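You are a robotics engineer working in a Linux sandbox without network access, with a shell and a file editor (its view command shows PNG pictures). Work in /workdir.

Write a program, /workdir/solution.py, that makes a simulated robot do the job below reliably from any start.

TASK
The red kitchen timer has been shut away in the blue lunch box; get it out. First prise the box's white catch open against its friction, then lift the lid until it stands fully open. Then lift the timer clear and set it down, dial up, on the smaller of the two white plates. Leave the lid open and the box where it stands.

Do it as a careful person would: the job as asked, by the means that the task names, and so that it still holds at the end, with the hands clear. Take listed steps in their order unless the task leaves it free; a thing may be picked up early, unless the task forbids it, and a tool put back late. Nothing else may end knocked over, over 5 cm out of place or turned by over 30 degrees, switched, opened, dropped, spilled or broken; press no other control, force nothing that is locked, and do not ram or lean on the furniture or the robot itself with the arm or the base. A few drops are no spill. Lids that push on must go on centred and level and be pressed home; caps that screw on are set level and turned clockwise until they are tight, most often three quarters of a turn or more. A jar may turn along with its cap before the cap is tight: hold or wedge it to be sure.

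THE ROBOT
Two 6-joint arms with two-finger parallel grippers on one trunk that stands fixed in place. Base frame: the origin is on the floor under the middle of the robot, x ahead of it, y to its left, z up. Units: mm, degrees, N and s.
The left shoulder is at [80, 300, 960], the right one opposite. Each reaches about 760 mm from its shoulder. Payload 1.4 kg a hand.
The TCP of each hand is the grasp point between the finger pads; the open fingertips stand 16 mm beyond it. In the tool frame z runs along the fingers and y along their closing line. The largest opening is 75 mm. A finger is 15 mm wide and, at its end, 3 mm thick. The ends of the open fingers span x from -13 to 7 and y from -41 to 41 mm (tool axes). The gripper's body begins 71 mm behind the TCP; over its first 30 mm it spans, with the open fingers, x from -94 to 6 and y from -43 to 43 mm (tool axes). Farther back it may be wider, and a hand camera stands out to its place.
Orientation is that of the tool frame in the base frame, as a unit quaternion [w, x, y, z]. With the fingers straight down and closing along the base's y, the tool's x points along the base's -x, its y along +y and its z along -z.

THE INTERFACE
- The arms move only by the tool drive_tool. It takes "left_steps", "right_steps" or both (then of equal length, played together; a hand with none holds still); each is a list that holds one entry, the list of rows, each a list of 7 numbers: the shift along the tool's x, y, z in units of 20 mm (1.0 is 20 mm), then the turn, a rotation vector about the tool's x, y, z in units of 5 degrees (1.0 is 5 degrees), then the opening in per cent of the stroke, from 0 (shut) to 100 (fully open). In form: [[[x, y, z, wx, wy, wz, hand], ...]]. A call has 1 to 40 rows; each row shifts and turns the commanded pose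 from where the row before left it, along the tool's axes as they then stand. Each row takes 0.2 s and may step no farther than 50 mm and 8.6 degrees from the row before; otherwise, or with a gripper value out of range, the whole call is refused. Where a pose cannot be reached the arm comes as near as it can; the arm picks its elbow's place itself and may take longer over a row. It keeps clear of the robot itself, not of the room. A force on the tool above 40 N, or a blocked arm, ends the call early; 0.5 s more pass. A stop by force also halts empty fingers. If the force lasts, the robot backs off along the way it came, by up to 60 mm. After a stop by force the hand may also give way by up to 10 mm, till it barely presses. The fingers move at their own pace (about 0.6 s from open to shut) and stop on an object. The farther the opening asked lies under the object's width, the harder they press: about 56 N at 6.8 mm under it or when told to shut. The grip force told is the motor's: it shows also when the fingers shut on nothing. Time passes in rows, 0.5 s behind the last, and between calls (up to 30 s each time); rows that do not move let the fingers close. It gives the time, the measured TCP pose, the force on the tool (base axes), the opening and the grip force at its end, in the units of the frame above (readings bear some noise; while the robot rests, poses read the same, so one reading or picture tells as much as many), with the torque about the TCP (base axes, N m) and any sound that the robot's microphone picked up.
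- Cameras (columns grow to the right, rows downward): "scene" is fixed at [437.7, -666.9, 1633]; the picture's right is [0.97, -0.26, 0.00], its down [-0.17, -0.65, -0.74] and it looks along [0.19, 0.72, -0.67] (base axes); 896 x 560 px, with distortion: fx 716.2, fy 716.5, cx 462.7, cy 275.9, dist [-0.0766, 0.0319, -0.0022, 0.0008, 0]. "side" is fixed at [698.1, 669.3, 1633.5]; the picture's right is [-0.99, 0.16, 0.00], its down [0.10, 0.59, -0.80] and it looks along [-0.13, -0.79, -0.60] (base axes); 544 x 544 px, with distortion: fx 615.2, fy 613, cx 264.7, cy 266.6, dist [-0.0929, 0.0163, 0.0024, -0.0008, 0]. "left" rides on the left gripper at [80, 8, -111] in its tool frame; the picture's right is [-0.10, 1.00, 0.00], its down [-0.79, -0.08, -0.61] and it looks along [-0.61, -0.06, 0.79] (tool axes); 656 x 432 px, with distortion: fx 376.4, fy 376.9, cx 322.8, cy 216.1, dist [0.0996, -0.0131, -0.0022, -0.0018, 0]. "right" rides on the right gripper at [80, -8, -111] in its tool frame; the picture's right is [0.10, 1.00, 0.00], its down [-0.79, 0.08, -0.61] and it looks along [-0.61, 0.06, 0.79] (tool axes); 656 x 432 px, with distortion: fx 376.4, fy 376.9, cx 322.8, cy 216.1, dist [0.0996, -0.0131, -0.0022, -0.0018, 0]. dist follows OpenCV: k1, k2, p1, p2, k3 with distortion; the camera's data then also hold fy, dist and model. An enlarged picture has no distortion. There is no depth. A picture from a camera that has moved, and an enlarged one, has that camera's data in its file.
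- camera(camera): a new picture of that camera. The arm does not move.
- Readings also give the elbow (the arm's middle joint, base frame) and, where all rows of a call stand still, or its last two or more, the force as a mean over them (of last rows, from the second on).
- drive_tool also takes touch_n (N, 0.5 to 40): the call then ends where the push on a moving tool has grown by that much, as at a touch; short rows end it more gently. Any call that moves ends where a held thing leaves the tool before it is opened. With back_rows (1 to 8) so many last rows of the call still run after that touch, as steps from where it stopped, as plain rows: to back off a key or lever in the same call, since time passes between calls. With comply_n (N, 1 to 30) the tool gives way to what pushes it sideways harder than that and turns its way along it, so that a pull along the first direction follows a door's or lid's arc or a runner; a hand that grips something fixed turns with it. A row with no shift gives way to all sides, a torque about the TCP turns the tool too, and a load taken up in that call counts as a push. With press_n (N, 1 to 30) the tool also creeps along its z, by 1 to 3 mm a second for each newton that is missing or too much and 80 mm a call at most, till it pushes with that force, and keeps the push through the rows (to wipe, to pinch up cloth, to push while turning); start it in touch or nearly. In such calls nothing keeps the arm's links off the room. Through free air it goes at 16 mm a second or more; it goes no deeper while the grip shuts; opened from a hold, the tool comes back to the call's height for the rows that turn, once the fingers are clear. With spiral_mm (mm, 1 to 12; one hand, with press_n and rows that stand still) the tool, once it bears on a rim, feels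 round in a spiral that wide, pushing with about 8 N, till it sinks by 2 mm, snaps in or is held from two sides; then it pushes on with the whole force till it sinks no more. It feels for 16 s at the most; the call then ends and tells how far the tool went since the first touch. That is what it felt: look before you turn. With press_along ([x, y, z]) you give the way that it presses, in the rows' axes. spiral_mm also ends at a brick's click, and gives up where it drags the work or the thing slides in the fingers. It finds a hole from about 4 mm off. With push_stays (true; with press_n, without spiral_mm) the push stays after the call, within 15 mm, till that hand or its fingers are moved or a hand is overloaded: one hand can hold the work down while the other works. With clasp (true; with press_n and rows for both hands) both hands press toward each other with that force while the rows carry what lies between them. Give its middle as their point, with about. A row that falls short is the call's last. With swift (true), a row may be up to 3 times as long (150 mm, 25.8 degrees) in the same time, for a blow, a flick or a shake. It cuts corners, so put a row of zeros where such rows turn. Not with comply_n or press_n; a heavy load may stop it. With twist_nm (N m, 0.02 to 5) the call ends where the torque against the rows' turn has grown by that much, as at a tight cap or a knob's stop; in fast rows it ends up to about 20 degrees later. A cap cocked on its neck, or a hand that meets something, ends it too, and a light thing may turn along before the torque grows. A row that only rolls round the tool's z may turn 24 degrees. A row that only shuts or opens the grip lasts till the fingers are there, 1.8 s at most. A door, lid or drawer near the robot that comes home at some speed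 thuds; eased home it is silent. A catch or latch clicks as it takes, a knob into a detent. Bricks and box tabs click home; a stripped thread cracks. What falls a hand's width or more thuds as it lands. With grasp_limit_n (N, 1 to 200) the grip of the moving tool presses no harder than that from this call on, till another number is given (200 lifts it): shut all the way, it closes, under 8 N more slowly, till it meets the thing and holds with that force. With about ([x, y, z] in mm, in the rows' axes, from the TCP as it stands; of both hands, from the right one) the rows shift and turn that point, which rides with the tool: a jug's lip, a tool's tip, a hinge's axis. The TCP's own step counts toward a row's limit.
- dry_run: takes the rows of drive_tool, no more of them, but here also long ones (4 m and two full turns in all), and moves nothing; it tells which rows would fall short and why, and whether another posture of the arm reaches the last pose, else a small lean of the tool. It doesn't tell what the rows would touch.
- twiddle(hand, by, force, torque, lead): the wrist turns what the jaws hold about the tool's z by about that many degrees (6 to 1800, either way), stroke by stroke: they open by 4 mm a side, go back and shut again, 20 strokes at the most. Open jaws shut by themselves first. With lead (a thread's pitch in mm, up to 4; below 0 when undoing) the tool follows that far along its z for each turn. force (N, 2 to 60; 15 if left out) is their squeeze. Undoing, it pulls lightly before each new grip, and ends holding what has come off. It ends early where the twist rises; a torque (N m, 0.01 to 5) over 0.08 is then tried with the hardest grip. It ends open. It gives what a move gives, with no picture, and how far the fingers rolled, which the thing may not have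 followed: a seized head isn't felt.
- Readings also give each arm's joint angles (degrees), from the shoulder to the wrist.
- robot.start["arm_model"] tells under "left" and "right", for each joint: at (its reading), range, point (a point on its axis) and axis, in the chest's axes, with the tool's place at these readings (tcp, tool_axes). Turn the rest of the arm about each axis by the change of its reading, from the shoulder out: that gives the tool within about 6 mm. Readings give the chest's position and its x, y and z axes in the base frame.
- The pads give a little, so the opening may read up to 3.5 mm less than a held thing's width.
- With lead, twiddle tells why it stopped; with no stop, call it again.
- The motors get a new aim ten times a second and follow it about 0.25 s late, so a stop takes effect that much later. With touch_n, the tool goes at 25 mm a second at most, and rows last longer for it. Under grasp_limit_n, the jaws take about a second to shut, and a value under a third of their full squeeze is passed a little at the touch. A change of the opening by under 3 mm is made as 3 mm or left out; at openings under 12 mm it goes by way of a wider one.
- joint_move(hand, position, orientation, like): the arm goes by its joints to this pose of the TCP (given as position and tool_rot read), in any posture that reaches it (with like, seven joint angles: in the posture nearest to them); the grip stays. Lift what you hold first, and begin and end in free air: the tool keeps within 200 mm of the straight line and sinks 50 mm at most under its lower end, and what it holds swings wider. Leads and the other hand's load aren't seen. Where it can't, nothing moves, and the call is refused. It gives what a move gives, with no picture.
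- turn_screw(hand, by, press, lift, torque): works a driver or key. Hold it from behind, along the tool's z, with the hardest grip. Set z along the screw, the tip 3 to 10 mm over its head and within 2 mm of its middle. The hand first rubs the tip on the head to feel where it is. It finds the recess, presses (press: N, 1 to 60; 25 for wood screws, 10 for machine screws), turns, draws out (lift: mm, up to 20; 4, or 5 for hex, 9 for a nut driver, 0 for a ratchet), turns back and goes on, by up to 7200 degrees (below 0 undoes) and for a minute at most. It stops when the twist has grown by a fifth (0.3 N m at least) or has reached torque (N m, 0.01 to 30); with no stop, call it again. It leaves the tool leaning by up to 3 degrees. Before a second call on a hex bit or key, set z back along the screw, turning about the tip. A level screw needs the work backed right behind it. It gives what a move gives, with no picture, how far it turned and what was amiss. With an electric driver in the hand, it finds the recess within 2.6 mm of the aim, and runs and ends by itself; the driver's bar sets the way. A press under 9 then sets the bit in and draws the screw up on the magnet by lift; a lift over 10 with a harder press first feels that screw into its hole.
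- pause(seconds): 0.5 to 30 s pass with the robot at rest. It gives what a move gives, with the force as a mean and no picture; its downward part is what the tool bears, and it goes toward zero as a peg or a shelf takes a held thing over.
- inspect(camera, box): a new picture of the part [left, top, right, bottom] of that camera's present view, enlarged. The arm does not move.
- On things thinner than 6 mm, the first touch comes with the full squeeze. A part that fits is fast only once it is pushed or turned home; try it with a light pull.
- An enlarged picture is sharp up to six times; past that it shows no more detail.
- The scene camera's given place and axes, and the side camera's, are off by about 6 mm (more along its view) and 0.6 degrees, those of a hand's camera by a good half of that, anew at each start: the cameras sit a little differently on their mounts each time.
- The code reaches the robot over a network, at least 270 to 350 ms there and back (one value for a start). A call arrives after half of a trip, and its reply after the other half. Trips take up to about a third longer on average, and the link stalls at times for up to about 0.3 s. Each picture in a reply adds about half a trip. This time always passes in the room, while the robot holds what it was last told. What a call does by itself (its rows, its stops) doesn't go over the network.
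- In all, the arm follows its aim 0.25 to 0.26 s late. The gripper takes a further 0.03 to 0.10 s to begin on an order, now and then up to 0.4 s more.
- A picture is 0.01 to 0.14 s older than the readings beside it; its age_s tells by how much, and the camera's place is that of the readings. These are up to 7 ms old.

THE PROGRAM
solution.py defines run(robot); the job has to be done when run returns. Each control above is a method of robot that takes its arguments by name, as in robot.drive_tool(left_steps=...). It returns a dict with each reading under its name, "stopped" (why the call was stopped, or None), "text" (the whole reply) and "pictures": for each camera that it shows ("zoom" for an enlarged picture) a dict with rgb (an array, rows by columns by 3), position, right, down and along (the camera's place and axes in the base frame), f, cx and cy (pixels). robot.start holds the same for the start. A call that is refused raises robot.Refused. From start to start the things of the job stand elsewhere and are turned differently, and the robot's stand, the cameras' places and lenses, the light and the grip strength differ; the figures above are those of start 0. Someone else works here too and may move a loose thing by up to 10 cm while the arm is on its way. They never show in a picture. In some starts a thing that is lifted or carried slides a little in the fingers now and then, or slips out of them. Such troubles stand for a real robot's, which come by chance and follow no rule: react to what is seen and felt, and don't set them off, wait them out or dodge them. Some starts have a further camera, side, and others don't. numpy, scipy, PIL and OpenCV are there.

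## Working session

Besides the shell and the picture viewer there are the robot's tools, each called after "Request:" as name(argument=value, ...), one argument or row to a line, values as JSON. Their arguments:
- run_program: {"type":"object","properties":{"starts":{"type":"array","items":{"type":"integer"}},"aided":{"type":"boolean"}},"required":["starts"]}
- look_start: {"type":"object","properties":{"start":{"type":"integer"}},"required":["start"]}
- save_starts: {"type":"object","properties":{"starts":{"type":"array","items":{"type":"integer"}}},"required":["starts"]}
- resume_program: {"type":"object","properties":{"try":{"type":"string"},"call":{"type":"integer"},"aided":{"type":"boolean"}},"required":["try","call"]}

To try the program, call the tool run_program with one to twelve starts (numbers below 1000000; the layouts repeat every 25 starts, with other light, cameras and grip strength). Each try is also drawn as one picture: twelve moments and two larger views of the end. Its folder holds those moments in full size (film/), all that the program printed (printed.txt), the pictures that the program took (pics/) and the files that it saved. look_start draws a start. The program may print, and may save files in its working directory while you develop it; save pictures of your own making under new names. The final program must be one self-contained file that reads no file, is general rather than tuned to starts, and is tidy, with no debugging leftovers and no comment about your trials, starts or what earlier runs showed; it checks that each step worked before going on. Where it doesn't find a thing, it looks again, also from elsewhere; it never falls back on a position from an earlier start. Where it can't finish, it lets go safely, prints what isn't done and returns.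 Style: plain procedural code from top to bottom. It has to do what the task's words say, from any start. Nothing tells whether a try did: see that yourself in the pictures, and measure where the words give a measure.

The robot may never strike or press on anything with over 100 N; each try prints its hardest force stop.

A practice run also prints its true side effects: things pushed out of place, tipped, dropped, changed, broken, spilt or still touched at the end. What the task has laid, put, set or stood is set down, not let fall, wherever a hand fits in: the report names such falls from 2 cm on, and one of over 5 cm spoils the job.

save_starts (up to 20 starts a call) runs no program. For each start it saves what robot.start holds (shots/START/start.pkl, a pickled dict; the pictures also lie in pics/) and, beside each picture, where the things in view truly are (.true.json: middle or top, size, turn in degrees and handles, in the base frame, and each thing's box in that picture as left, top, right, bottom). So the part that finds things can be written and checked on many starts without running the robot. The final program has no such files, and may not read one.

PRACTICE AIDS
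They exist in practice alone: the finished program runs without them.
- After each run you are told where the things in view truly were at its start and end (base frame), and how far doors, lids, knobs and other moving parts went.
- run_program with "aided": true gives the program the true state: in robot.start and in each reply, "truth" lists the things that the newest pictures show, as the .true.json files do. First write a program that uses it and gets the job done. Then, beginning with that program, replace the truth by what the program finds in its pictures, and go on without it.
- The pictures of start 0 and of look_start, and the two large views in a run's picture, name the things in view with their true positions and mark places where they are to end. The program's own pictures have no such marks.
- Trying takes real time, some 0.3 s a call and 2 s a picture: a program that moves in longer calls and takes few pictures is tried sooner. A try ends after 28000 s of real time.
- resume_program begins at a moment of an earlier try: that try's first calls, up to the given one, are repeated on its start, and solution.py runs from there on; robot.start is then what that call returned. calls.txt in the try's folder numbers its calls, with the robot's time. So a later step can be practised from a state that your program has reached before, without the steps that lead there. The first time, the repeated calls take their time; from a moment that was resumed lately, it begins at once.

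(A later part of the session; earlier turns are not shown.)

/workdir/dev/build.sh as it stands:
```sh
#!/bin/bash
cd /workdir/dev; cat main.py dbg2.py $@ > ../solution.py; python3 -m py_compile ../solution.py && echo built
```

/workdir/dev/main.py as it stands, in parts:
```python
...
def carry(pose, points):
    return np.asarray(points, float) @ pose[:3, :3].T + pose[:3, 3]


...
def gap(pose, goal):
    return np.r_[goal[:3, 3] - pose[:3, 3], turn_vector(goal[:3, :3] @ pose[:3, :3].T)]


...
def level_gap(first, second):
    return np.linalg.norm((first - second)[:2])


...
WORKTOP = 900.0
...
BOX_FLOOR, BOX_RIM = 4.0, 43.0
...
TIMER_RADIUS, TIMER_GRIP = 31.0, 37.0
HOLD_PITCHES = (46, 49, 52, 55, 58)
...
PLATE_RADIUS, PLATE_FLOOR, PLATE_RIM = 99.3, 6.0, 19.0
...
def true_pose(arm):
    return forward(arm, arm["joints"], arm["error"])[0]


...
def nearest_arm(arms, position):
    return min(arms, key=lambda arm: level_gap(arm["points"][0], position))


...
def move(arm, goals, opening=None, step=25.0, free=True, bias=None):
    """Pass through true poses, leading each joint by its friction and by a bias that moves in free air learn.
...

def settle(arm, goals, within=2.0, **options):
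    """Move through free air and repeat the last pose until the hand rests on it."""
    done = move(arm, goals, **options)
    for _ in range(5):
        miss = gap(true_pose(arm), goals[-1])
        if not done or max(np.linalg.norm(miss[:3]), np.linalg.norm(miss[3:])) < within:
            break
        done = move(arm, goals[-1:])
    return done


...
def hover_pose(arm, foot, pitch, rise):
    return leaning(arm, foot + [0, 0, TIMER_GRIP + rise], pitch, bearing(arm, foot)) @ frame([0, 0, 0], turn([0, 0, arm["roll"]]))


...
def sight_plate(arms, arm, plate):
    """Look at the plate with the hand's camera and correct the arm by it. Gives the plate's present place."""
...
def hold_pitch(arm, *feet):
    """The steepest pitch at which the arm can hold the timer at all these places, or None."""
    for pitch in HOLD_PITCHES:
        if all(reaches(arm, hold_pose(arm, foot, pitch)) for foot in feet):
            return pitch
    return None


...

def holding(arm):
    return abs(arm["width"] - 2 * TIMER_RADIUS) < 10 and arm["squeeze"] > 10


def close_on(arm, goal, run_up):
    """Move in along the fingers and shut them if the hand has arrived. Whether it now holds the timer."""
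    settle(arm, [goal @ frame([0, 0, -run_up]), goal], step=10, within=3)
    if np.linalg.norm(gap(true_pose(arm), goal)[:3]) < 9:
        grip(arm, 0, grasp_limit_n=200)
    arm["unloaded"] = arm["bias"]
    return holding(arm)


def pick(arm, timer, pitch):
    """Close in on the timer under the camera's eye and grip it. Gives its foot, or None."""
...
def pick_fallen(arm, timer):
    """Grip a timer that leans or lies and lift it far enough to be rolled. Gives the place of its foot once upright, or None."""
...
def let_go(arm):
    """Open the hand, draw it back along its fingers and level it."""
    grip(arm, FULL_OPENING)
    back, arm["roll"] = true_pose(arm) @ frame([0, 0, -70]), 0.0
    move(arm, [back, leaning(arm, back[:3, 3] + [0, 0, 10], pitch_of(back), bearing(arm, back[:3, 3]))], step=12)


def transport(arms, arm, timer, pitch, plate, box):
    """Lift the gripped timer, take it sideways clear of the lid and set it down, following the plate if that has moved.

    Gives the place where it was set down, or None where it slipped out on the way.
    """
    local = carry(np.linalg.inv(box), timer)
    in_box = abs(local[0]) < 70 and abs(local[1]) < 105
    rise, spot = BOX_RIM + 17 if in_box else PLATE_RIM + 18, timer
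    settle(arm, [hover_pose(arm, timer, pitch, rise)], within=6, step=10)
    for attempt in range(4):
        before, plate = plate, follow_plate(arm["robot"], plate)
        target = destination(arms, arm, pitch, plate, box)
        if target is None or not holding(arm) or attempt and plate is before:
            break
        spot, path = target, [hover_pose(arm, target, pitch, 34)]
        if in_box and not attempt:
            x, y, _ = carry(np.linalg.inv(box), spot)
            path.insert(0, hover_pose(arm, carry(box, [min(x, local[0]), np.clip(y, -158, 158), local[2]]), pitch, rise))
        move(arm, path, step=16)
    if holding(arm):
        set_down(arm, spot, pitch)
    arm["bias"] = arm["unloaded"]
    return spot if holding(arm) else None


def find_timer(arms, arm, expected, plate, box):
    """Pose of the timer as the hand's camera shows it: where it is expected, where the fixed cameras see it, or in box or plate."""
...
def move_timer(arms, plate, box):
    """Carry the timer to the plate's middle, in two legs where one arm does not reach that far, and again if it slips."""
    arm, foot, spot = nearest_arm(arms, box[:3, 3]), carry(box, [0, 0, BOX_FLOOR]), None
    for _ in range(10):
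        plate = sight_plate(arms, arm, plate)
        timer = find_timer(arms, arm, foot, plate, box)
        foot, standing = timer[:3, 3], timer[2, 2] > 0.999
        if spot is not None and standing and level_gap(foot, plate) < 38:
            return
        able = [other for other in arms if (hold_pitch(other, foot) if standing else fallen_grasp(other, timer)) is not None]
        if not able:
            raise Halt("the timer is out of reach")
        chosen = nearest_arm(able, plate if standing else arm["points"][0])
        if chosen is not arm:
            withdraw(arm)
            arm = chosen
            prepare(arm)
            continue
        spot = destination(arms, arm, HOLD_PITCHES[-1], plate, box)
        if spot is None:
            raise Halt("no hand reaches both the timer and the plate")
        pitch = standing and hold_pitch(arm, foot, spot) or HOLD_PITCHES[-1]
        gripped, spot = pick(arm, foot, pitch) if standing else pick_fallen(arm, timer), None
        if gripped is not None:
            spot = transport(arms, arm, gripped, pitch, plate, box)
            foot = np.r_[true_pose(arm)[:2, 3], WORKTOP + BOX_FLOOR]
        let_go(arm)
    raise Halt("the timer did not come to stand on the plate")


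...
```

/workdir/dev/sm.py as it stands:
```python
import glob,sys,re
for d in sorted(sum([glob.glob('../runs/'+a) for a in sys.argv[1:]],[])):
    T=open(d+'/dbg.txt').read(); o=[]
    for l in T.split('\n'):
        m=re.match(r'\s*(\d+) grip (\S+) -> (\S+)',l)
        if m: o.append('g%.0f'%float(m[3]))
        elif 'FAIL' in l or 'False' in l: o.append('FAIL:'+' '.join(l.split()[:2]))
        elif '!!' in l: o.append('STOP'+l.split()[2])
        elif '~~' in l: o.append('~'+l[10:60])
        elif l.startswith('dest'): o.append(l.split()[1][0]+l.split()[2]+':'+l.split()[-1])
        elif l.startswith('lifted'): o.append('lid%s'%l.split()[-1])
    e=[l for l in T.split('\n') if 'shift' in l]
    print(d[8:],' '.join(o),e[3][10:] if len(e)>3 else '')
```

```bash
cd /workdir; awk '$1>=77 && $1<=113' runs/021_start69/moves.txt | cut -c1-220; python3 - <<'E'
import glob,re
import numpy as np
# first-move miss before the timer grip in normal runs
for d in sorted(glob.glob('runs/01[678]_*')):
    T=open(d+'/dbg.txt').read().split('\n')
    M=open(d+'/moves.txt').read().split('\n')
    out=[]
    for i,l in enumerate(T):
        m=re.match(r'\s*(\d+) grip 0 -> (\S+)',l)
        if m and float(m[2])>50:
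            c=int(m[1]); c0=int(T[i-1].split()[0])
            for k in M:
                if k and c0<int(k.split()[0])<c:
                    v=np.array(re.search(r'miss \[(.*?)\]',k)[1].split(),float)
                    out.append('%.1f'%np.linalg.norm(v[:3]))
            out.append('|')
    print(d[5:],' '.join(out))
E
```

```text
 78 r goal [ 514.    18.2 1015. ] p44 y-2 miss [-0.4  1.3 -0.6 -0.   0.1  0.4] bias [ 0.1  1.  -1.9  1.   0.1  0.2] q [ 41.1  43.9  42.4  57.4 117.5  28.1] F [-8.0, -8.3, -4.9] w 75.0
 81 r goal [594.3  21.6 947.3] p46 y-2 miss [ 1.8  0.6 18.5  0.9 -1.2  0.1] bias [ 0.2  1.7 -0.2 -0.1  0.4  0.2] q [27.5 47.4 53.4 30.5 86.4 35.6] F [-7.5, -4.3, 1.5] w 74.9
 82 r goal [594.3  21.6 947.3] p46 y-2 miss [ 6.1  5.1 15.2  1.7 -2.3 -0.3] bias [ 0.1  2.1  0.6  1.2  0.4 -0.4] q [27.7 47.7 54.4 27.8 86.7 36.2] F [-4.3, -3.0, 4.9] w 74.8
 83 r goal [594.3  21.6 947.3] p46 y-2 miss [ 6.9  3.  13.6  1.4 -2.5  0.1] bias [ 0.2  2.6  1.   2.9  0.6 -0.3] q [27.5 47.7 54.9 27.4 86.4 35.5] F [-10.4, -3.1, 4.1] w 74.6
 84 r goal [594.3  21.6 947.3] p46 y-2 miss [ 5.7  5.1 13.5  1.5 -2.4  0.2] bias [ 0.1  3.   1.4  3.5  0.8 -0.4] q [27.7 47.7 54.9 27.4 86.5 35.7] F [3.3, 2.0, 11.2] w 74.6
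 85 r goal [594.3  21.6 947.3] p46 y-2 miss [ 6.8  2.7 12.9  1.4 -2.5  0.1] bias [ 0.2  3.5  1.5  3.5  1.  -0.3] q [27.5 47.6 55.1 27.2 86.4 35.5] F [0.0, 0.9, 10.3] w 74.5
 86 r goal [594.3  21.6 947.3] p46 y-2 miss [ 6.1  4.2 12.3  1.2 -2.4 -0. ] bias [ 0.1  3.5  1.8  3.5  0.9 -0.4] q [27.7 47.7 54.9 27.4 86.8 35.7] F [-5.7, -3.4, 8.3] w 74.5
 88 r goal [ 555.    -1.5 1015.7] p49 y31 miss [-13.  -10.2 -54.7  -5.2   7.2  -0.3] bias [ 0.1  1.2  0.6  1.3  0.4 -0.2] q [31.1 38.5 63.7 36.8 90.3 -5.7] F [2.7, 0.7, 2.5] w 75.0
 89 r goal [ 496.    62.1 1025. ] p40 y40 miss [ -3.7  -6.  -16.5  -2.4   2.1   0.2] bias [ 0.2  0.6 -0.5  0.2  0.2  0.3] q [39.7 45.8 38.5 57.8 89.8 -5.9] F [-1.9, -2.5, -1.0] w 75.0
 90 r goal [ 496.    62.1 1025. ] p40 y40 miss [ 2.1  0.3 -7.6 -0.6  0.4 -0. ] bias [ 0.2 -0.  -0.4  0.3  0.1  0.4] q [39.7 46.  37.2 56.4 89.7 -5.5] F [0.7, 0.0, -0.8] w 75.0
 91 r goal [ 496.    62.1 1025. ] p40 y40 miss [-0.6 -0.2  3.   0.3 -0.2 -0.2] bias [ 0.2  0.2 -0.5  0.4  0.1  0.3] q [39.8 44.7 37.5 56.5 89.6 -5.2] F [6.5, 5.8, 3.3] w 75.0
 95 r goal [ 474.3  -76.  1054.4] p34 y28 miss [-1.   0.6 -3.5 -0.5  0.3  0.1] bias [ 0.1  0.1 -0.7  0.4 -0.1  0.3] q [29.1 25.3 60.3 59.8 89.9 -5.3] F [3.0, 1.3, 0.3] w 75.0
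 98 r goal [ 397.2 -300.9  994.4] p15 y-0 miss [-0.9  2.   0.7  0.2  0.2  0.1] bias [-0.   0.1 -0.6  0.2 -0.   0.2] q [ 0.4  9.3 90.  64.8 89.2 -5.3] F [1.0, 0.0, 0.4] w 75.0
 99 l goal [397.7 299.2 995.1] p15 y-0 miss [ 0.7 -0.  -0.4  0.  -0.3 -0.1] bias [-0.   0.1 -0.1  0.1  0.   0.1] q [ 0.1 10.  89.6 65.1 90.  -0. ] F [3.4, -0.7, 2.1] w 75.0
101 r goal [ 513.5  -18.  1029. ] p36 y32 miss [ 0.2 -2.5  3.3  0.2 -0.2 -0.5] bias [ 0.1  0.4 -0.7  0.2 -0.1  0.1] q [32.1 39.8 43.  59.9 89.7 -5. ] F [-6.3, -4.2, -4.2] w 75.0
102 r goal [ 513.5  -18.  1029. ] p36 y32 miss [ 0.1 -0.3  2.1  0.2 -0.   0.1] bias [ 0.1  0.3 -0.4 -0.   0.1  0.1] q [32.1 40.3 42.2 60.2 89.2 -5.4] F [-1.8, -2.2, -0.8] w 75.0
105 r goal [ 532.2   26.9 1015. ] p50 y-6 miss [-0.3  1.1  1.5  0.4 -0.2  0.5] bias [ 0.1  1.1 -1.6  1.   0.4  0.4] q [ 42.5  47.5  38.3  54.2 124.   30.2] F [3.6, 3.2, 2.8] w 75.0
108 r goal [613.   27.8 948.3] p49 y-4 miss [ 0.6  0.  -1.6 -0.3  0.4 -0.4] bias [ 0.1  0.4 -0.5  0.1  0.1  0.2] q [26.7 53.1 48.5 28.9 83.9 40.3] F [-12.9, -7.5, -2.9] w 75.0
110 r goal [613.   27.8 983.3] p58 y31 miss [ -4.   -3.9 -26.9  -1.8   3.5  -0.1] bias [ 0.2 -1.4 -0.4 -1.8  0.3  0.1] q [30.8 47.5 57.1 20.3 89.4 -5.3] F [7.2, 4.0, -0.8] w 62.3
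111 r goal [ 613.    27.8 1020.3] p58 y-59 miss [  1.3   2.7  -6.4 -23.5 -15.8  17.9] bias [ 0.2 -1.4 -0.4 -1.8  0.3  0.1] q [26.9 42.5 60.4 16.7 85.5 49. ] F [-1.2, 0.1, 0.0] w 0.0
016_start12 2.4 2.1 |
016_start13 2.9 1.8 |
016_start14 3.4 2.9 1.8 |
016_start15 4.8 2.3 2.4 |
016_start16 4.0 0.5 1.9 |
016_start17 1.9 0.5 |
017_start18 4.0 1.5 |
017_start19 6.2 2.9 |
017_start25 1.9 |
017_start26 1.0 | 1.8 |
017_start27 4.7 3.6 0.9 |
017_start28 6.4 2.5 |
017_start29 2.5 |
017_start30 1.7 | 4.9 3.5 1.2 |
017_start31 3.0 | 2.0 |
017_start32 2.2 | 7.8 2.2 |
017_start33 2.8 |
017_start34 3.0 5.6 3.7 1.7 |
018_start35 3.3 1.7 |
018_start36 2.4 |
018_start37 1.3 |
018_start38 3.1 1.2 |
018_start39 5.6 3.1 4.9 2.3 |
018_start40 3.1 3.6 1.8 |
018_start41 0.9 | 1.8 |
018_start42 3.4 3.1 3.2 1.4 |
018_start43 2.6 |
018_start44 4.4 1.6 | 4.1 1.6 |
018_start50 3.0 |
018_start51 2.1 | 1.7 |
```

```bash
cd /workdir/dev; cp main.py main_v4.py; python3 - <<'E'
s=open('main.py').read()
def rep(a,b):
    global s
    assert s.count(a)==1,(s.count(a),a)
    s=s.replace(a,b)
rep('''def settle(arm, goals, within=2.0, **options):
    """Move through free air and repeat the last pose until the hand rests on it."""
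    done = move(arm, goals, **options)
    for _ in range(5):
        miss = gap(true_pose(arm), goals[-1])
        if not done or max(np.linalg.norm(miss[:3]), np.linalg.norm(miss[3:])) < within:
            break
''','''def settle(arm, goals, within=2.0, held_off=np.inf, **options):
    """Move through free air and repeat the last pose until the hand rests on it, unless it seems held off."""
    done = move(arm, goals, **options)
    for _ in range(5):
        miss = gap(true_pose(arm), goals[-1])
        if not done or not within < max(np.linalg.norm(miss[:3]), np.linalg.norm(miss[3:])) < held_off:
            break
''')
rep('''step=10, within=3)
    if np.linalg''','''step=10, within=3, held_off=13)
    if np.linalg''')
rep('''    """Carry the timer to the plate's middle, in two legs where one arm does not reach that far, and again if it slips."""
    arm, foot, spot = nearest_arm(arms, box[:3, 3]), carry(box, [0, 0, BOX_FLOOR]), None
    for _ in range(10):
        plate = sight_plate(arms, arm, plate)
        timer = find_timer(arms, arm, foot, plate, box)
        foot, standing = timer[:3, 3], timer[2, 2] > 0.999
        if spot is not None and standing and level_gap(foot, plate) < 38:
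            return
''','''    """Carry the timer to the plate, until a look shows that it stands near the middle after a good setting down.

    It takes two legs where one arm does not reach that far, and more where the timer slips, topples or is moved.
    """
    arm, foot, placed = nearest_arm(arms, box[:3, 3]), carry(box, [0, 0, BOX_FLOOR]), False
    for _ in range(12):
        plate = sight_plate(arms, arm, plate)
        timer = find_timer(arms, arm, foot, plate, box)
        foot, standing = timer[:3, 3], timer[2, 2] > 0.999
        if placed and standing and level_gap(foot, plate) < 38:
            return
''')
rep('''        pitch = standing and hold_pitch(arm, foot, spot) or HOLD_PITCHES[-1]
        gripped, spot = pick(arm, foot, pitch) if standing else pick_fallen(arm, timer), None
        if gripped is not None:
            spot = transport(arms, arm, gripped, pitch, plate, box)
            foot = np.r_[true_pose(arm)[:2, 3], WORKTOP + BOX_FLOOR]
        let_go(arm)
''','''        pitch, placed = HOLD_PITCHES[-1], False
        if standing:
            pitch = hold_pitch(arm, foot, spot) or pitch
        gripped = pick(arm, foot, pitch) if standing else pick_fallen(arm, timer)
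        if gripped is not None:
            placed = transport(arms, arm, gripped, pitch, plate, box) and standing
            foot = np.r_[true_pose(arm)[:2, 3], WORKTOP + BOX_FLOOR]
        let_go(arm)
''')
rep('''    Gives the place where it was set down, or None where it slipped out on the way.
''','''    Whether it stayed in the hand to the end.
''')
rep('''    return spot if holding(arm) else None
''','''    return holding(arm)
''')
open('main.py','w').write(s)
E
./build.sh; awk 'length>130' main.py | wc -l; awk '{ if (length>m) m=length } END {print m}' main.py; python3 -m pyflakes main.py 2>&1 | head
```

```text
built
7
148
python3.13: No module named pyflakes
```

Request:
run_program(
  starts=[76,78,80,82,83,84,85,86,87,88,89,90],
  aided=true,
)

```text
start 76: the program ran to its end; ended at 192 s after 107 calls; force stops 0; side effects: none; picture: runs/022_start76/film.png
truly, at the start (base frame, mm): lunch box catch middle [544.0, -170.0, 944.0], turned to 0.0 degrees (shut 0.0, open 70.0); lunch box lid middle [617.0, -170.0, 967.0], turned to -0.0 degrees (shut 0.0, open 105.0); crumby side plate middle [680.0, 106.0, 910.0], turned 90.0 degrees; lunch box middle [620.0, -170.0, 921.0], turned -90.0 degrees; cutlery unit drawer middle [748.0, -130.0, 777.0], slid to 0.0 (shut 0.0, open 565.0); used mug middle [785.0, -425.0, 947.0], turned 110.0 degrees
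truly, at the end (base frame, mm): lunch box catch middle [540.0, -172.0, 931.0], turned to 70.0 degrees (shut 0.0, open 70.0); lunch box lid middle [738.0, -170.0, 1010.0], turned to 105.0 degrees (shut 0.0, open 105.0); kitchen timer middle [691.0, 106.0, 923.0], turned -59.0 degrees; crumby side plate middle [680.0, 106.0, 910.0], turned 90.0 degrees; lunch box middle [626.0, -171.0, 921.0], turned -89.0 degrees; dial middle [691.0, 106.0, 954.0], turned to 0.0 degrees (shut 0.0, open 355.0); used mug middle [785.0, -425.0, 947.0], turned 110.0 degrees
truly, parts that move: lunch box catch turns from 0 (shut) to 70 (open) degrees: 0 at the start, 0 to 70 on the way, 70 at the end; lunch box lid turns from 0 (shut) to 105 (open) degrees: -0 at the start, -0 to 105 on the way, 105 at the end; cutlery unit drawer slides from 0 (shut) to 565 (open) mm: 0 at the start, 0 to 0 on the way, 0 at the end; dial turns from 0 (shut) to 355 (open) degrees: 0 at the start, 0 to 0.1 on the way, 0 at the end; clip jaw turns from -20 (shut) to 24 (open) degrees: -0 at the start, -0 to -0 on the way, -0 at the end
Done: the lunch box stands open and the timer is on the small plate.

start 78: the program ran to its end; ended at 145 s after 76 calls; force stops 0; side effects: none; picture: runs/022_start78/film.png
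truly, at the start (base frame, mm): lunch box catch middle [594.0, -170.0, 944.0], turned to 0.0 degrees (shut 0.0, open 70.0); lunch box lid middle [667.0, -170.0, 967.0], turned to -0.0 degrees (shut 0.0, open 105.0); crumby side plate middle [665.0, 80.0, 910.0], turned -90.0 degrees; lunch box middle [670.0, -170.0, 921.0], turned -90.0 degrees; cutlery unit drawer middle [798.0, -130.0, 777.0], slid to 0.0 (shut 0.0, open 565.0)
truly, at the end (base frame, mm): lunch box catch middle [592.0, -172.0, 931.0], turned to 70.0 degrees (shut 0.0, open 70.0); lunch box lid middle [789.0, -168.0, 1010.0], turned to 105.0 degrees (shut 0.0, open 105.0); kitchen timer middle [655.0, 75.0, 923.0], turned -68.0 degrees; crumby side plate middle [665.0, 80.0, 910.0], turned -90.0 degrees; lunch box middle [677.0, -171.0, 921.0], turned -89.0 degrees; dial middle [655.0, 75.0, 954.0], turned to 0.0 degrees (shut 0.0, open 355.0)
truly, parts that move: lunch box catch turns from 0 (shut) to 70 (open) degrees: 0 at the start, 0 to 70 on the way, 70 at the end; lunch box lid turns from 0 (shut) to 105 (open) degrees: -0 at the start, -0 to 105 on the way, 105 at the end; cutlery unit drawer slides from 0 (shut) to 565 (open) mm: 0 at the start, 0 to 0 on the way, 0 at the end; dial turns from 0 (shut) to 355 (open) degrees: 0 at the start, 0 to 0 on the way, 0 at the end
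Done: the lunch box stands open and the timer is on the small plate.

start 80: the program ran to its end; ended at 138 s after 75 calls; force stops 0; side effects: none; picture: runs/022_start80/film.png
truly, at the start (base frame, mm): lunch box catch middle [594.0, -120.0, 944.0], turned to 0.0 degrees (shut 0.0, open 70.0); lunch box lid middle [667.0, -120.0, 967.0], turned to -0.0 degrees (shut 0.0, open 105.0); crumby side plate middle [616.0, 143.0, 910.0], turned -109.0 degrees; lunch box middle [670.0, -120.0, 921.0], turned -90.0 degrees
truly, at the end (base frame, mm): lunch box catch middle [589.0, -122.0, 931.0], turned to 68.7 degrees (shut 0.0, open 70.0); lunch box lid middle [786.0, -119.0, 1010.0], turned to 105.0 degrees (shut 0.0, open 105.0); kitchen timer middle [605.0, 136.0, 923.0], turned -68.0 degrees; crumby side plate middle [616.0, 143.0, 910.0], turned -109.0 degrees; dial middle [605.0, 136.0, 954.0], turned to 0.1 degrees (shut 0.0, open 355.0); lunch box middle [674.0, -121.0, 921.0], turned -89.0 degrees
truly, parts that move: lunch box catch turns from 0 (shut) to 70 (open) degrees: 0 at the start, 0 to 68.7 on the way, 68.7 at the end; lunch box lid turns from 0 (shut) to 105 (open) degrees: -0 at the start, -0 to 105 on the way, 105 at the end; cutlery unit drawer slides from 0 (shut) to 565 (open) mm: 0 at the start, 0 to 0 on the way, 0 at the end; dial turns from 0 (shut) to 355 (open) degrees: 0 at the start, 0 to 0.1 on the way, 0.1 at the end
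Done: the lunch box stands open and the timer is on the small plate.

start 82: the program ran to its end; ended at 200 s after 108 calls; force stops 0; side effects: none; picture: runs/022_start82/film.png
truly, at the start (base frame, mm): lunch box catch middle [594.0, -120.0, 944.0], turned to 0.0 degrees (shut 0.0, open 70.0); lunch box lid middle [667.0, -120.0, 967.0], turned to -0.0 degrees (shut 0.0, open 105.0); crumby side plate middle [701.0, 172.0, 910.0], turned 88.0 degrees; lunch box middle [670.0, -120.0, 921.0], turned -90.0 degrees
truly, at the end (base frame, mm): lunch box catch middle [586.0, -122.0, 931.0], turned to 69.4 degrees (shut 0.0, open 70.0); lunch box lid middle [784.0, -119.0, 1010.0], turned to 105.0 degrees (shut 0.0, open 105.0); kitchen timer middle [707.0, 167.0, 923.0], turned -58.0 degrees; crumby side plate middle [701.0, 172.0, 910.0], turned 88.0 degrees; lunch box middle [672.0, -121.0, 921.0], turned -89.0 degrees; dial middle [707.0, 167.0, 954.0], turned to 0.1 degrees (shut 0.0, open 355.0)
truly, parts that move: lunch box catch turns from 0 (shut) to 70 (open) degrees: 0 at the start, 0 to 69.4 on the way, 69.4 at the end; lunch box lid turns from 0 (shut) to 105 (open) degrees: -0 at the start, -0 to 105 on the way, 105 at the end; cutlery unit drawer slides from 0 (shut) to 565 (open) mm: 0 at the start, 0 to 0 on the way, 0 at the end; dial turns from 0 (shut) to 355 (open) degrees: 0 at the start, 0 to 0.1 on the way, 0.1 at the end; clip jaw turns from -20 (shut) to 24 (open) degrees: -0 at the start, -0 to -0 on the way, -0 at the end
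Done: the lunch box stands open and the timer is on the small plate.

start 83: the program ran to its end; ended at 136 s after 73 calls; force stops 0; side effects: none; picture: runs/022_start83/film.png
truly, at the start (base frame, mm): lunch box catch middle [594.0, -170.0, 944.0], turned to 0.0 degrees (shut 0.0, open 70.0); lunch box lid middle [667.0, -170.0, 967.0], turned to -0.0 degrees (shut 0.0, open 105.0); crumby side plate middle [601.0, 127.0, 910.0], turned 91.0 degrees; lunch box middle [670.0, -170.0, 921.0], turned -90.0 degrees; cutlery unit drawer middle [798.0, -130.0, 777.0], slid to 0.0 (shut 0.0, open 565.0)
truly, at the end (base frame, mm): lunch box catch middle [589.0, -170.0, 931.0], turned to 68.4 degrees (shut 0.0, open 70.0); lunch box lid middle [786.0, -170.0, 1010.0], turned to 105.0 degrees (shut 0.0, open 105.0); kitchen timer middle [603.0, 132.0, 923.0], turned -63.0 degrees; crumby side plate middle [601.0, 127.0, 910.0], turned 91.0 degrees; dial middle [603.0, 132.0, 954.0], turned to 0.0 degrees (shut 0.0, open 355.0); lunch box middle [674.0, -170.0, 921.0], turned -90.0 degrees
truly, parts that move: lunch box catch turns from 0 (shut) to 70 (open) degrees: 0 at the start, 0 to 68.4 on the way, 68.4 at the end; lunch box lid turns from 0 (shut) to 105 (open) degrees: -0 at the start, -0 to 105 on the way, 105 at the end; cutlery unit drawer slides from 0 (shut) to 565 (open) mm: 0 at the start, 0 to 0 on the way, 0 at the end; dial turns from 0 (shut) to 355 (open) degrees: 0 at the start, 0 to 0 on the way, 0 at the end
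Done: the lunch box stands open and the timer is on the small plate.

start 84: the program ran to its end; ended at 143 s after 87 calls; force stops 0; side effects: none; picture: runs/022_start84/film.png
truly, at the start (base frame, mm): lunch box catch middle [594.0, -170.0, 944.0], turned to 0.0 degrees (shut 0.0, open 70.0); lunch box lid middle [667.0, -170.0, 967.0], turned to -0.0 degrees (shut 0.0, open 105.0); crumby side plate middle [632.0, 80.0, 910.0], turned -94.0 degrees; lunch box middle [670.0, -170.0, 921.0], turned -90.0 degrees; cutlery unit drawer middle [798.0, -130.0, 777.0], slid to 0.0 (shut 0.0, open 565.0)
truly, at the end (base frame, mm): lunch box catch middle [588.0, -175.0, 931.0], turned to 70.0 degrees (shut 0.0, open 70.0); lunch box lid middle [785.0, -168.0, 1010.0], turned to 105.0 degrees (shut 0.0, open 105.0); kitchen timer middle [625.0, 60.0, 923.0], turned -68.0 degrees; crumby side plate middle [632.0, 80.0, 910.0], turned -94.0 degrees; lunch box middle [673.0, -172.0, 921.0], turned -88.0 degrees; dial middle [625.0, 60.0, 954.0], turned to 0.1 degrees (shut 0.0, open 355.0)
truly, parts that move: lunch box catch turns from 0 (shut) to 70 (open) degrees: 0 at the start, 0 to 70 on the way, 70 at the end; lunch box lid turns from 0 (shut) to 105 (open) degrees: -0 at the start, -0 to 105 on the way, 105 at the end; cutlery unit drawer slides from 0 (shut) to 565 (open) mm: 0 at the start, 0 to 0 on the way, 0 at the end; dial turns from 0 (shut) to 355 (open) degrees: 0 at the start, 0 to 0.1 on the way, 0.1 at the end
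Done: the lunch box stands open and the timer is on the small plate.

start 85: the program ran to its end; ended at 143 s after 75 calls; force stops 0; side effects: none; picture: runs/022_start85/film.png
truly, at the start (base frame, mm): lunch box catch middle [594.0, -120.0, 944.0], turned to 0.0 degrees (shut 0.0, open 70.0); lunch box lid middle [667.0, -120.0, 967.0], turned to -0.0 degrees (shut 0.0, open 105.0); crumby side plate middle [606.0, 124.0, 910.0], turned 174.0 degrees; lunch box middle [670.0, -120.0, 921.0], turned -90.0 degrees
truly, at the end (base frame, mm): lunch box catch middle [581.0, -124.0, 931.0], turned to 69.3 degrees (shut 0.0, open 70.0); lunch box lid middle [779.0, -121.0, 1010.0], turned to 105.0 degrees (shut 0.0, open 105.0); kitchen timer middle [610.0, 126.0, 923.0], turned -67.0 degrees; crumby side plate middle [606.0, 124.0, 910.0], turned 174.0 degrees; dial middle [610.0, 126.0, 954.0], turned to 0.0 degrees (shut 0.0, open 355.0); lunch box middle [667.0, -123.0, 921.0], turned -89.0 degrees; used mug middle [835.0, -375.0, 947.0], turned 110.0 degrees
truly, parts that move: lunch box catch turns from 0 (shut) to 70 (open) degrees: 0 at the start, 0 to 69.3 on the way, 69.3 at the end; lunch box lid turns from 0 (shut) to 105 (open) degrees: -0 at the start, -0 to 105 on the way, 105 at the end; cutlery unit drawer slides from 0 (shut) to 565 (open) mm: 0 at the start, 0 to 0 on the way, 0 at the end; dial turns from 0 (shut) to 355 (open) degrees: 0 at the start, 0 to 0 on the way, 0 at the end
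Done: the lunch box stands open and the timer is on the small plate.

start 86: the program ran to its end; ended at 148 s after 80 calls; force stops 0; side effects: none; picture: runs/022_start86/film.png
truly, at the start (base frame, mm): lunch box catch middle [594.0, -120.0, 944.0], turned to 0.0 degrees (shut 0.0, open 70.0); lunch box lid middle [667.0, -120.0, 967.0], turned to -0.0 degrees (shut 0.0, open 105.0); crumby side plate middle [636.0, 140.0, 910.0], turned 48.0 degrees; lunch box middle [670.0, -120.0, 921.0], turned -90.0 degrees
truly, at the end (base frame, mm): lunch box catch middle [592.0, -123.0, 931.0], turned to 68.4 degrees (shut 0.0, open 70.0); lunch box lid middle [790.0, -117.0, 1010.0], turned to 105.0 degrees (shut 0.0, open 105.0); kitchen timer middle [617.0, 128.0, 923.0], turned -61.0 degrees; crumby side plate middle [636.0, 140.0, 910.0], turned 48.0 degrees; dial middle [617.0, 128.0, 954.0], turned to 0.2 degrees (shut 0.0, open 355.0); lunch box middle [678.0, -120.0, 921.0], turned -88.0 degrees
truly, parts that move: lunch box catch turns from 0 (shut) to 70 (open) degrees: 0 at the start, 0 to 68.4 on the way, 68.4 at the end; lunch box lid turns from 0 (shut) to 105 (open) degrees: -0 at the start, -0 to 105 on the way, 105 at the end; cutlery unit drawer slides from 0 (shut) to 565 (open) mm: 0 at the start, 0 to 0 on the way, 0 at the end; dial turns from 0 (shut) to 355 (open) degrees: 0 at the start, 0 to 0.2 on the way, 0.2 at the end
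Done: the lunch box stands open and the timer is on the small plate.

start 87: the program ran to its end; ended at 135 s after 70 calls; force stops 0; side effects: none; picture: runs/022_start87/film.png
truly, at the start (base frame, mm): lunch box catch middle [544.0, -170.0, 944.0], turned to 0.0 degrees (shut 0.0, open 70.0); lunch box lid middle [617.0, -170.0, 967.0], turned to -0.0 degrees (shut 0.0, open 105.0); crumby side plate middle [566.0, 95.0, 910.0], turned 175.0 degrees; lunch box middle [620.0, -170.0, 921.0], turned -90.0 degrees; cutlery unit drawer middle [748.0, -130.0, 777.0], slid to 0.0 (shut 0.0, open 565.0); used mug middle [785.0, -425.0, 947.0], turned 110.0 degrees
truly, at the end (base frame, mm): lunch box catch middle [538.0, -173.0, 931.0], turned to 69.5 degrees (shut 0.0, open 70.0); lunch box lid middle [735.0, -169.0, 1010.0], turned to 105.0 degrees (shut 0.0, open 105.0); kitchen timer middle [570.0, 94.0, 923.0], turned -64.0 degrees; crumby side plate middle [566.0, 95.0, 910.0], turned 175.0 degrees; lunch box middle [624.0, -172.0, 921.0], turned -89.0 degrees; dial middle [570.0, 94.0, 954.0], turned to 0.1 degrees (shut 0.0, open 355.0); used mug middle [785.0, -425.0, 947.0], turned 110.0 degrees; cutlery unit drawer middle [748.0, -130.0, 777.0], slid to 0.0 (shut 0.0, open 565.0)
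truly, parts that move: lunch box catch turns from 0 (shut) to 70 (open) degrees: 0 at the start, 0 to 69.5 on the way, 69.5 at the end; lunch box lid turns from 0 (shut) to 105 (open) degrees: -0 at the start, -0 to 105 on the way, 105 at the end; cutlery unit drawer slides from 0 (shut) to 565 (open) mm: 0 at the start, 0 to 0 on the way, 0 at the end; dial turns from 0 (shut) to 355 (open) degrees: 0 at the start, 0 to 0.1 on the way, 0.1 at the end
Done: the lunch box stands open and the timer is on the small plate.

start 88: the program ran to its end; ended at 132 s after 69 calls; force stops 0; side effects: none; picture: runs/022_start88/film.png
truly, at the start (base frame, mm): lunch box catch middle [544.0, -220.0, 944.0], turned to 0.0 degrees (shut 0.0, open 70.0); lunch box lid middle [617.0, -220.0, 967.0], turned to -0.0 degrees (shut 0.0, open 105.0); crumby side plate middle [579.0, 21.0, 910.0], turned 170.0 degrees; lunch box middle [620.0, -220.0, 921.0], turned -90.0 degrees; cutlery unit drawer middle [748.0, -180.0, 777.0], slid to 0.0 (shut 0.0, open 565.0); used mug middle [785.0, -475.0, 947.0], turned 110.0 degrees
truly, at the end (base frame, mm): lunch box catch middle [536.0, -221.0, 931.0], turned to 69.1 degrees (shut 0.0, open 70.0); lunch box lid middle [734.0, -221.0, 1010.0], turned to 105.0 degrees (shut 0.0, open 105.0); kitchen timer middle [586.0, 22.0, 923.0], turned -67.0 degrees; crumby side plate middle [579.0, 21.0, 910.0], turned 170.0 degrees; lunch box middle [622.0, -221.0, 921.0], turned -90.0 degrees; dial middle [586.0, 22.0, 954.0], turned to 0.0 degrees (shut 0.0, open 355.0); used mug middle [785.0, -475.0, 947.0], turned 110.0 degrees; cutlery unit drawer middle [748.0, -180.0, 777.0], slid to 0.0 (shut 0.0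, open 565.0)
truly, parts that move: lunch box catch turns from 0 (shut) to 70 (open) degrees: 0 at the start, 0 to 69.1 on the way, 69.1 at the end; lunch box lid turns from 0 (shut) to 105 (open) degrees: -0 at the start, -0 to 105 on the way, 105 at the end; cutlery unit drawer slides from 0 (shut) to 565 (open) mm: 0 at the start, 0 to 0 on the way, 0 at the end; dial turns from 0 (shut) to 355 (open) degrees: 0 at the start, 0 to 0 on the way, 0 at the end
Done: the lunch box stands open and the timer is on the small plate.

start 89: the program ran to its end; ended at 139 s after 77 calls; force stops 0; side effects: none; picture: runs/022_start89/film.png
truly, at the start (base frame, mm): lunch box catch middle [594.0, -120.0, 944.0], turned to 0.0 degrees (shut 0.0, open 70.0); lunch box lid middle [667.0, -120.0, 967.0], turned to -0.0 degrees (shut 0.0, open 105.0); crumby side plate middle [616.0, 150.0, 910.0], turned 168.0 degrees; lunch box middle [670.0, -120.0, 921.0], turned -90.0 degrees
truly, at the end (base frame, mm): lunch box catch middle [591.0, -122.0, 931.0], turned to 69.4 degrees (shut 0.0, open 70.0); lunch box lid middle [789.0, -117.0, 1010.0], turned to 105.0 degrees (shut 0.0, open 105.0); kitchen timer middle [593.0, 134.0, 923.0], turned -66.0 degrees; crumby side plate middle [616.0, 150.0, 910.0], turned 167.0 degrees; dial middle [593.0, 134.0, 954.0], turned to 0.0 degrees (shut 0.0, open 355.0); lunch box middle [677.0, -120.0, 921.0], turned -88.0 degrees
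truly, parts that move: lunch box catch turns from 0 (shut) to 70 (open) degrees: 0 at the start, 0 to 69.4 on the way, 69.4 at the end; lunch box lid turns from 0 (shut) to 105 (open) degrees: -0 at the start, -0 to 105 on the way, 105 at the end; cutlery unit drawer slides from 0 (shut) to 565 (open) mm: 0 at the start, 0 to 0 on the way, 0 at the end; dial turns from 0 (shut) to 355 (open) degrees: 0 at the start, 0 to 0 on the way, 0 at the end
Done: the lunch box stands open and the timer is on the small plate.

start 90: the program ran to its end; ended at 144 s after 76 calls; force stops 0; side effects: none; picture: runs/022_start90/film.png
truly, at the start (base frame, mm): lunch box catch middle [594.0, -120.0, 944.0], turned to 0.0 degrees (shut 0.0, open 70.0); lunch box lid middle [667.0, -120.0, 967.0], turned to -0.0 degrees (shut 0.0, open 105.0); crumby side plate middle [624.0, 152.0, 910.0], turned -85.0 degrees; lunch box middle [670.0, -120.0, 921.0], turned -90.0 degrees
truly, at the end (base frame, mm): lunch box catch middle [584.0, -123.0, 931.0], turned to 69.4 degrees (shut 0.0, open 70.0); lunch box lid middle [782.0, -120.0, 1010.0], turned to 105.0 degrees (shut 0.0, open 105.0); kitchen timer middle [595.0, 129.0, 923.0], turned -67.0 degrees; crumby side plate middle [624.0, 152.0, 910.0], turned -85.0 degrees; dial middle [595.0, 129.0, 954.0], turned to 0.0 degrees (shut 0.0, open 355.0); lunch box middle [670.0, -122.0, 921.0], turned -89.0 degrees
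truly, parts that move: lunch box catch turns from 0 (shut) to 70 (open) degrees: 0 at the start, 0 to 69.4 on the way, 69.4 at the end; lunch box lid turns from 0 (shut) to 105 (open) degrees: -0 at the start, -0 to 105 on the way, 105 at the end; cutlery unit drawer slides from 0 (shut) to 565 (open) mm: 0 at the start, 0 to 0 on the way, 0 at the end; dial turns from 0 (shut) to 355 (open) degrees: 0 at the start, 0 to 0 on the way, 0 at the end
Done: the lunch box stands open and the timer is on the small plate.
```

View /workdir/runs/022_start90/film.png

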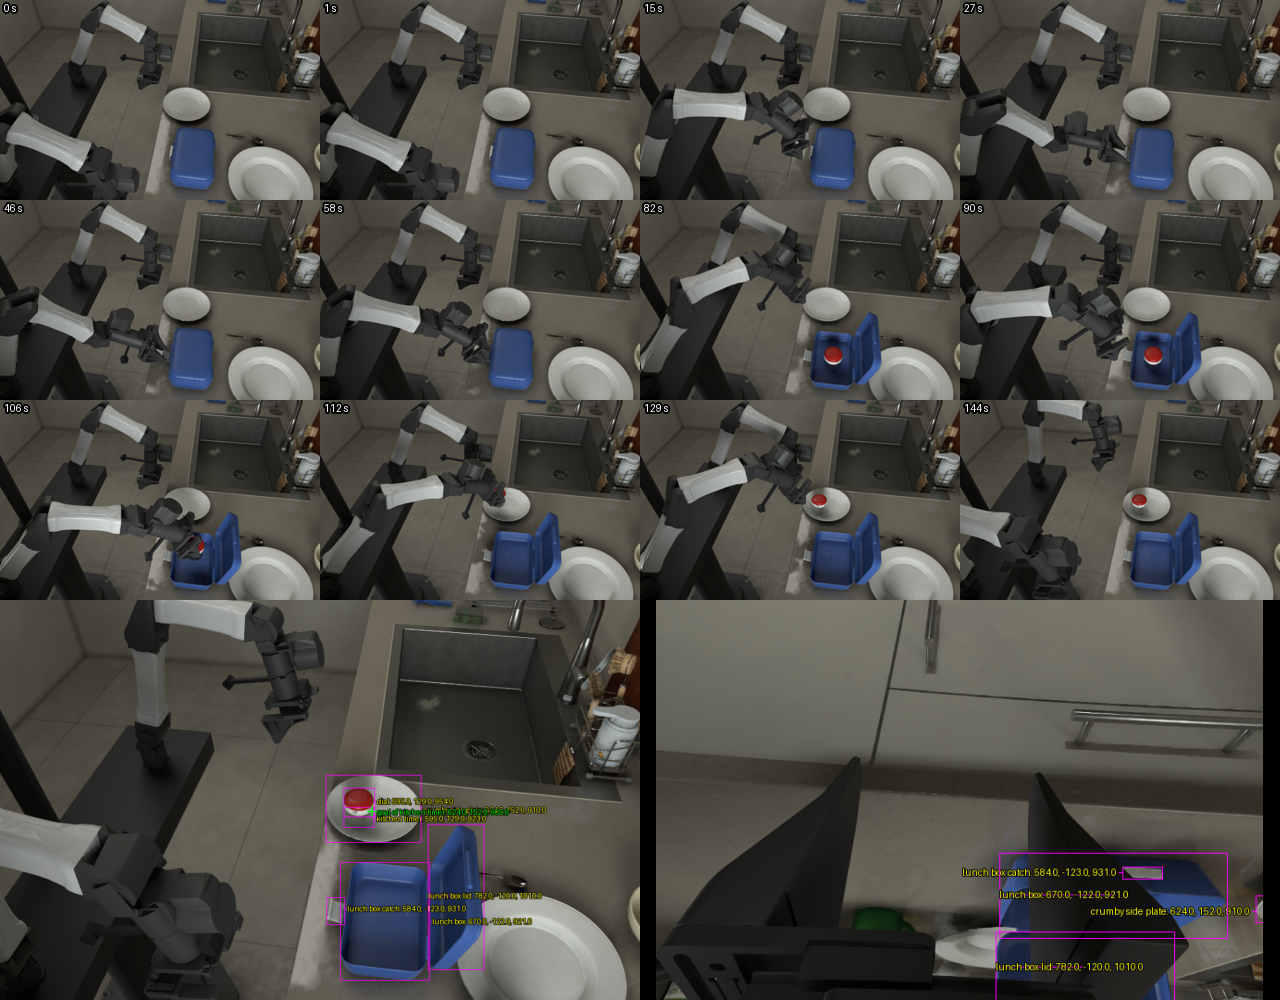

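```bash
cd /workdir/dev; python3 sm.py '022*'; tail -12 ../runs/022_start90/dbg.txt; cat ../shots/0/pics/*scene*.true.json 2>/dev/null | head -c 3000; ls ../shots | head -50
```

```text
022_start76 g40 g57 g40 g57 lid-0.4 r58:165 g61 r46:165 r46:165 g75 l58:0 g61 l55:0 l55:0 g75 [-4.3  6.5  3.8 -1.4 -1.  -0. ]
022_start78 g40 g57 g39 g57 lid-1.1 r58:18 g61 r58:18 r58:18 g75 [28.2 -0.  -1.9  4.6 -0.6  0.8]
022_start80 g39 g57 g40 g56 lid-0.9 r58:21 g61 r58:21 r58:21 g75 [13.9  0.3 -0.4  1.5 -0.9  4.2]
022_start82 g40 g57 g40 g58 lid-1.8 r58:157 g61 r49:157 r49:157 g75 l58:0 g61 l49:0 l49:0 g75 [-0.7 -5.4  1.  -0.9 -1.3  1.5]
022_start83 g40 g58 g40 g57 lid-1.7 r58:0 g61 r58:0 r58:0 g75 [  4.5 -21.6  -0.8   1.1   1.5   1.4]
022_start84 g40 g56 g39 g57 lid2.0 r58:3 g61 r58:3 r58:0 r58:3 r58:0 g75 [ 9.1 13.5  4.2 -1.   1.   2.8]
022_start85 g39 g58 g40 g57 lid0.4 r58:3 g61 r58:3 r58:3 g75 [-9.2 -9.3  2.7  0.5 -0.8 -1.9]
022_start86 g40 g56 g39 g57 lid-2.4 r58:33 g61 r58:33 r58:33 g75 [13.9  3.2 -3.5  1.1  2.2 -0.6]
022_start87 g40 g57 g40 g57 lid-1.2 r58:0 g61 r46:0 r46:0 g75 [ 35.8   2.9 -10.2  10.8  -1.4  -1.1]
022_start88 g40 g57 g40 g56 lid0.5 r58:0 g61 r46:0 r46:0 g75 [13.2  8.5  0.3  0.8 -1.4 -1.8]
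022_start89 g39 g57 g40 g57 lid-1.3 r58:33 g61 r58:33 r58:33 g75 [-5.9 -4.7  0.3 -1.7  0.8 -1.3]
022_start90 g40 g58 g40 g57 lid-0.6 r58:42 g61 r58:42 r58:42 g75 [-3.8  1.   2.7 -1.7 -0.6 -4. ]
 52 see_timer ok [ 2.3  4.1 -0.7] [99] [ 670.3 -114.2  901.7] 
 55 grip 0 -> 61.2 [ 671.5 -114.8  938.4] p58 y17 F [2.6, 1.4, 0.2]
 58 glance plate_in_room scene [625.4 159.  900. ] [5.4 1.  1. ] [70]
dest right 58 [592.5 132.3 906. ] off 42
 60 glance plate_in_room scene [624.8 158.6 900. ] [-3.2  4.6  1. ] [84]
dest right 58 [592.5 132.3 906. ] off 42
 64 grip 75.0 -> 75.0 [594.  136.4 942.2] p58 y39 F [0.8, -0.4, 1.1]
 69 glance plate_in_room scene [625.  158.4 900. ] [-3.   0.4  1. ] [92]
 69 see_plate ok [-114.3    6.7  -15.9    0.2  -25.3    0. ] [7] [625.8 158.2 899.9] c=69 l=105 box=[670, -122, 921, -89] tim=[595, 129, 923, -67] pl=[624, 152, 910, -85]
    shift [-2.3  8.   3.  -1.1 -0.9 -4.9]
 74 see_timer ok [ 1.5 -0.8  0.1] [100] [596.  135.8 904.1] 
calls 76 time 143.4
{"time_s": 0.0, "things": [{"name": "lunch box catch", "centre": [594.0, -220.0, 944.0], "handles": [[592.0, -220.0, 956.0]], "moves": "turns", "axis": [0.0, -1.0, 0.0], "pivot": [598.0, -220.0, 930.0], "now": 0.0, "shut_open": [0.0, 70.0], "box": [486, 421, 504, 466]}, {"name": "lunch box lid", "centre": [667.0, -220.0, 967.0], "handles": [[598.0, -220.0, 950.0]], "moves": "turns", "axis": [0.0, 1.0, 0.0], "pivot": [741.0, -220.0, 944.0], "now": -0.0, "shut_open": [0.0, 105.0], "box": [480, 345, 644, 518]}, {"name": "crumby side plate", "centre": [671.0, 63.0, 910.0], "size": [200.0, 197.0, 20.0], "yaw": 171.0, "tilt": 0, "foot_top_z": [900.0, 920.0], "box": [420, 241, 556, 334]}, {"name": "lunch box", "centre": [670.0, -220.0, 921.0], "size": [210.0, 138.0, 43.0], "yaw": -90.0, "tilt": 0, "foot_top_z":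 [900.0, 943.0], "box": [480, 388, 641, 532]}, {"name": "cutlery unit drawer", "centre": [798.0, -180.0, 777.0], "handles": [[512.0, -180.0, 796.0]], "moves": "slides", "axis": [-1.0, 0.0, 0.0], "now": 0.0, "shut_open": [0.0, 565.0], "box": [418, 495, 453, 570]}]}0
1
10
11
12
13
14
15
16
17
18
19
2
3
4
5
6
7
8
9
```

```bash
cd /workdir/dev; python3 - <<'E'
s=open('main.py').read()
def rep(a,b):
    global s
    assert s.count(a)==1,(s.count(a),a)
    s=s.replace(a,b)
rep('''    rise, spot = BOX_RIM + 17 if in_box else PLATE_RIM + 18, timer
''','''    spot, rise = timer, 18 if on_plate(timer, plate) else BOX_RIM + 17 if in_box else PLATE_RIM + 18
''')
rep('''[hover_pose(arm, target, pitch, 34)]''','''[hover_pose(arm, target, pitch, min(rise, 34))]''')
rep('''def holding(arm):''','''def on_plate(foot, plate):
    return level_gap(foot, plate) < PLATE_RADIUS - TIMER_RADIUS - 8


def holding(arm):''')
rep('''    """Carry the timer to the plate, until a look shows that it stands near the middle after a good setting down.

    It takes two legs where one arm does not reach that far, and more where the timer slips, topples or is moved.
    """
    arm, foot, placed = nearest_arm(arms, box[:3, 3]), carry(box, [0, 0, BOX_FLOOR]), False
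''','''    """Carry the timer to the plate, until a look shows that it stands near the middle after a good setting down.

    It takes two legs where one arm does not reach that far, and more where the timer slips, topples or is moved.
    """
    arm, foot = nearest_arm(arms, box[:3, 3]), carry(box, [0, 0, BOX_FLOOR])
    placed, allowed = False, 24
''')
rep('''level_gap(foot, plate) < 38:
            return
''','''level_gap(foot, plate) < allowed:
            return
''')
rep('''            placed = transport(arms, arm, gripped, pitch, plate, box) and standing
''','''            allowed = 38 if on_plate(gripped, plate) else allowed
            placed = transport(arms, arm, gripped, pitch, plate, box) and standing
''')
open('main.py','w').write(s)
E
./build.sh; for d in ../runs/01[678]_* ../runs/022_*; do echo -n "$(( ${d##*start} % 25 )):"; grep dest $d/dbg.txt | head -1 | awk '{printf "%s ", $NF}'; done; echo
```

```text
built
12:0 13:0 14:21 15:48 16:18 17:0 18:0 19:15 0:18 1:160 2:0 3:18 4:0 5:21 6:0 7:158 8:0 9:6 10:9 11:30 12:0 13:0 14:33 15:39 16:21 17:0 18:0 19:12 0:18 1:158 1:165 3:18 5:21 7:157 8:0 9:3 10:3 11:33 12:0 13:0 14:33 15:42 
```

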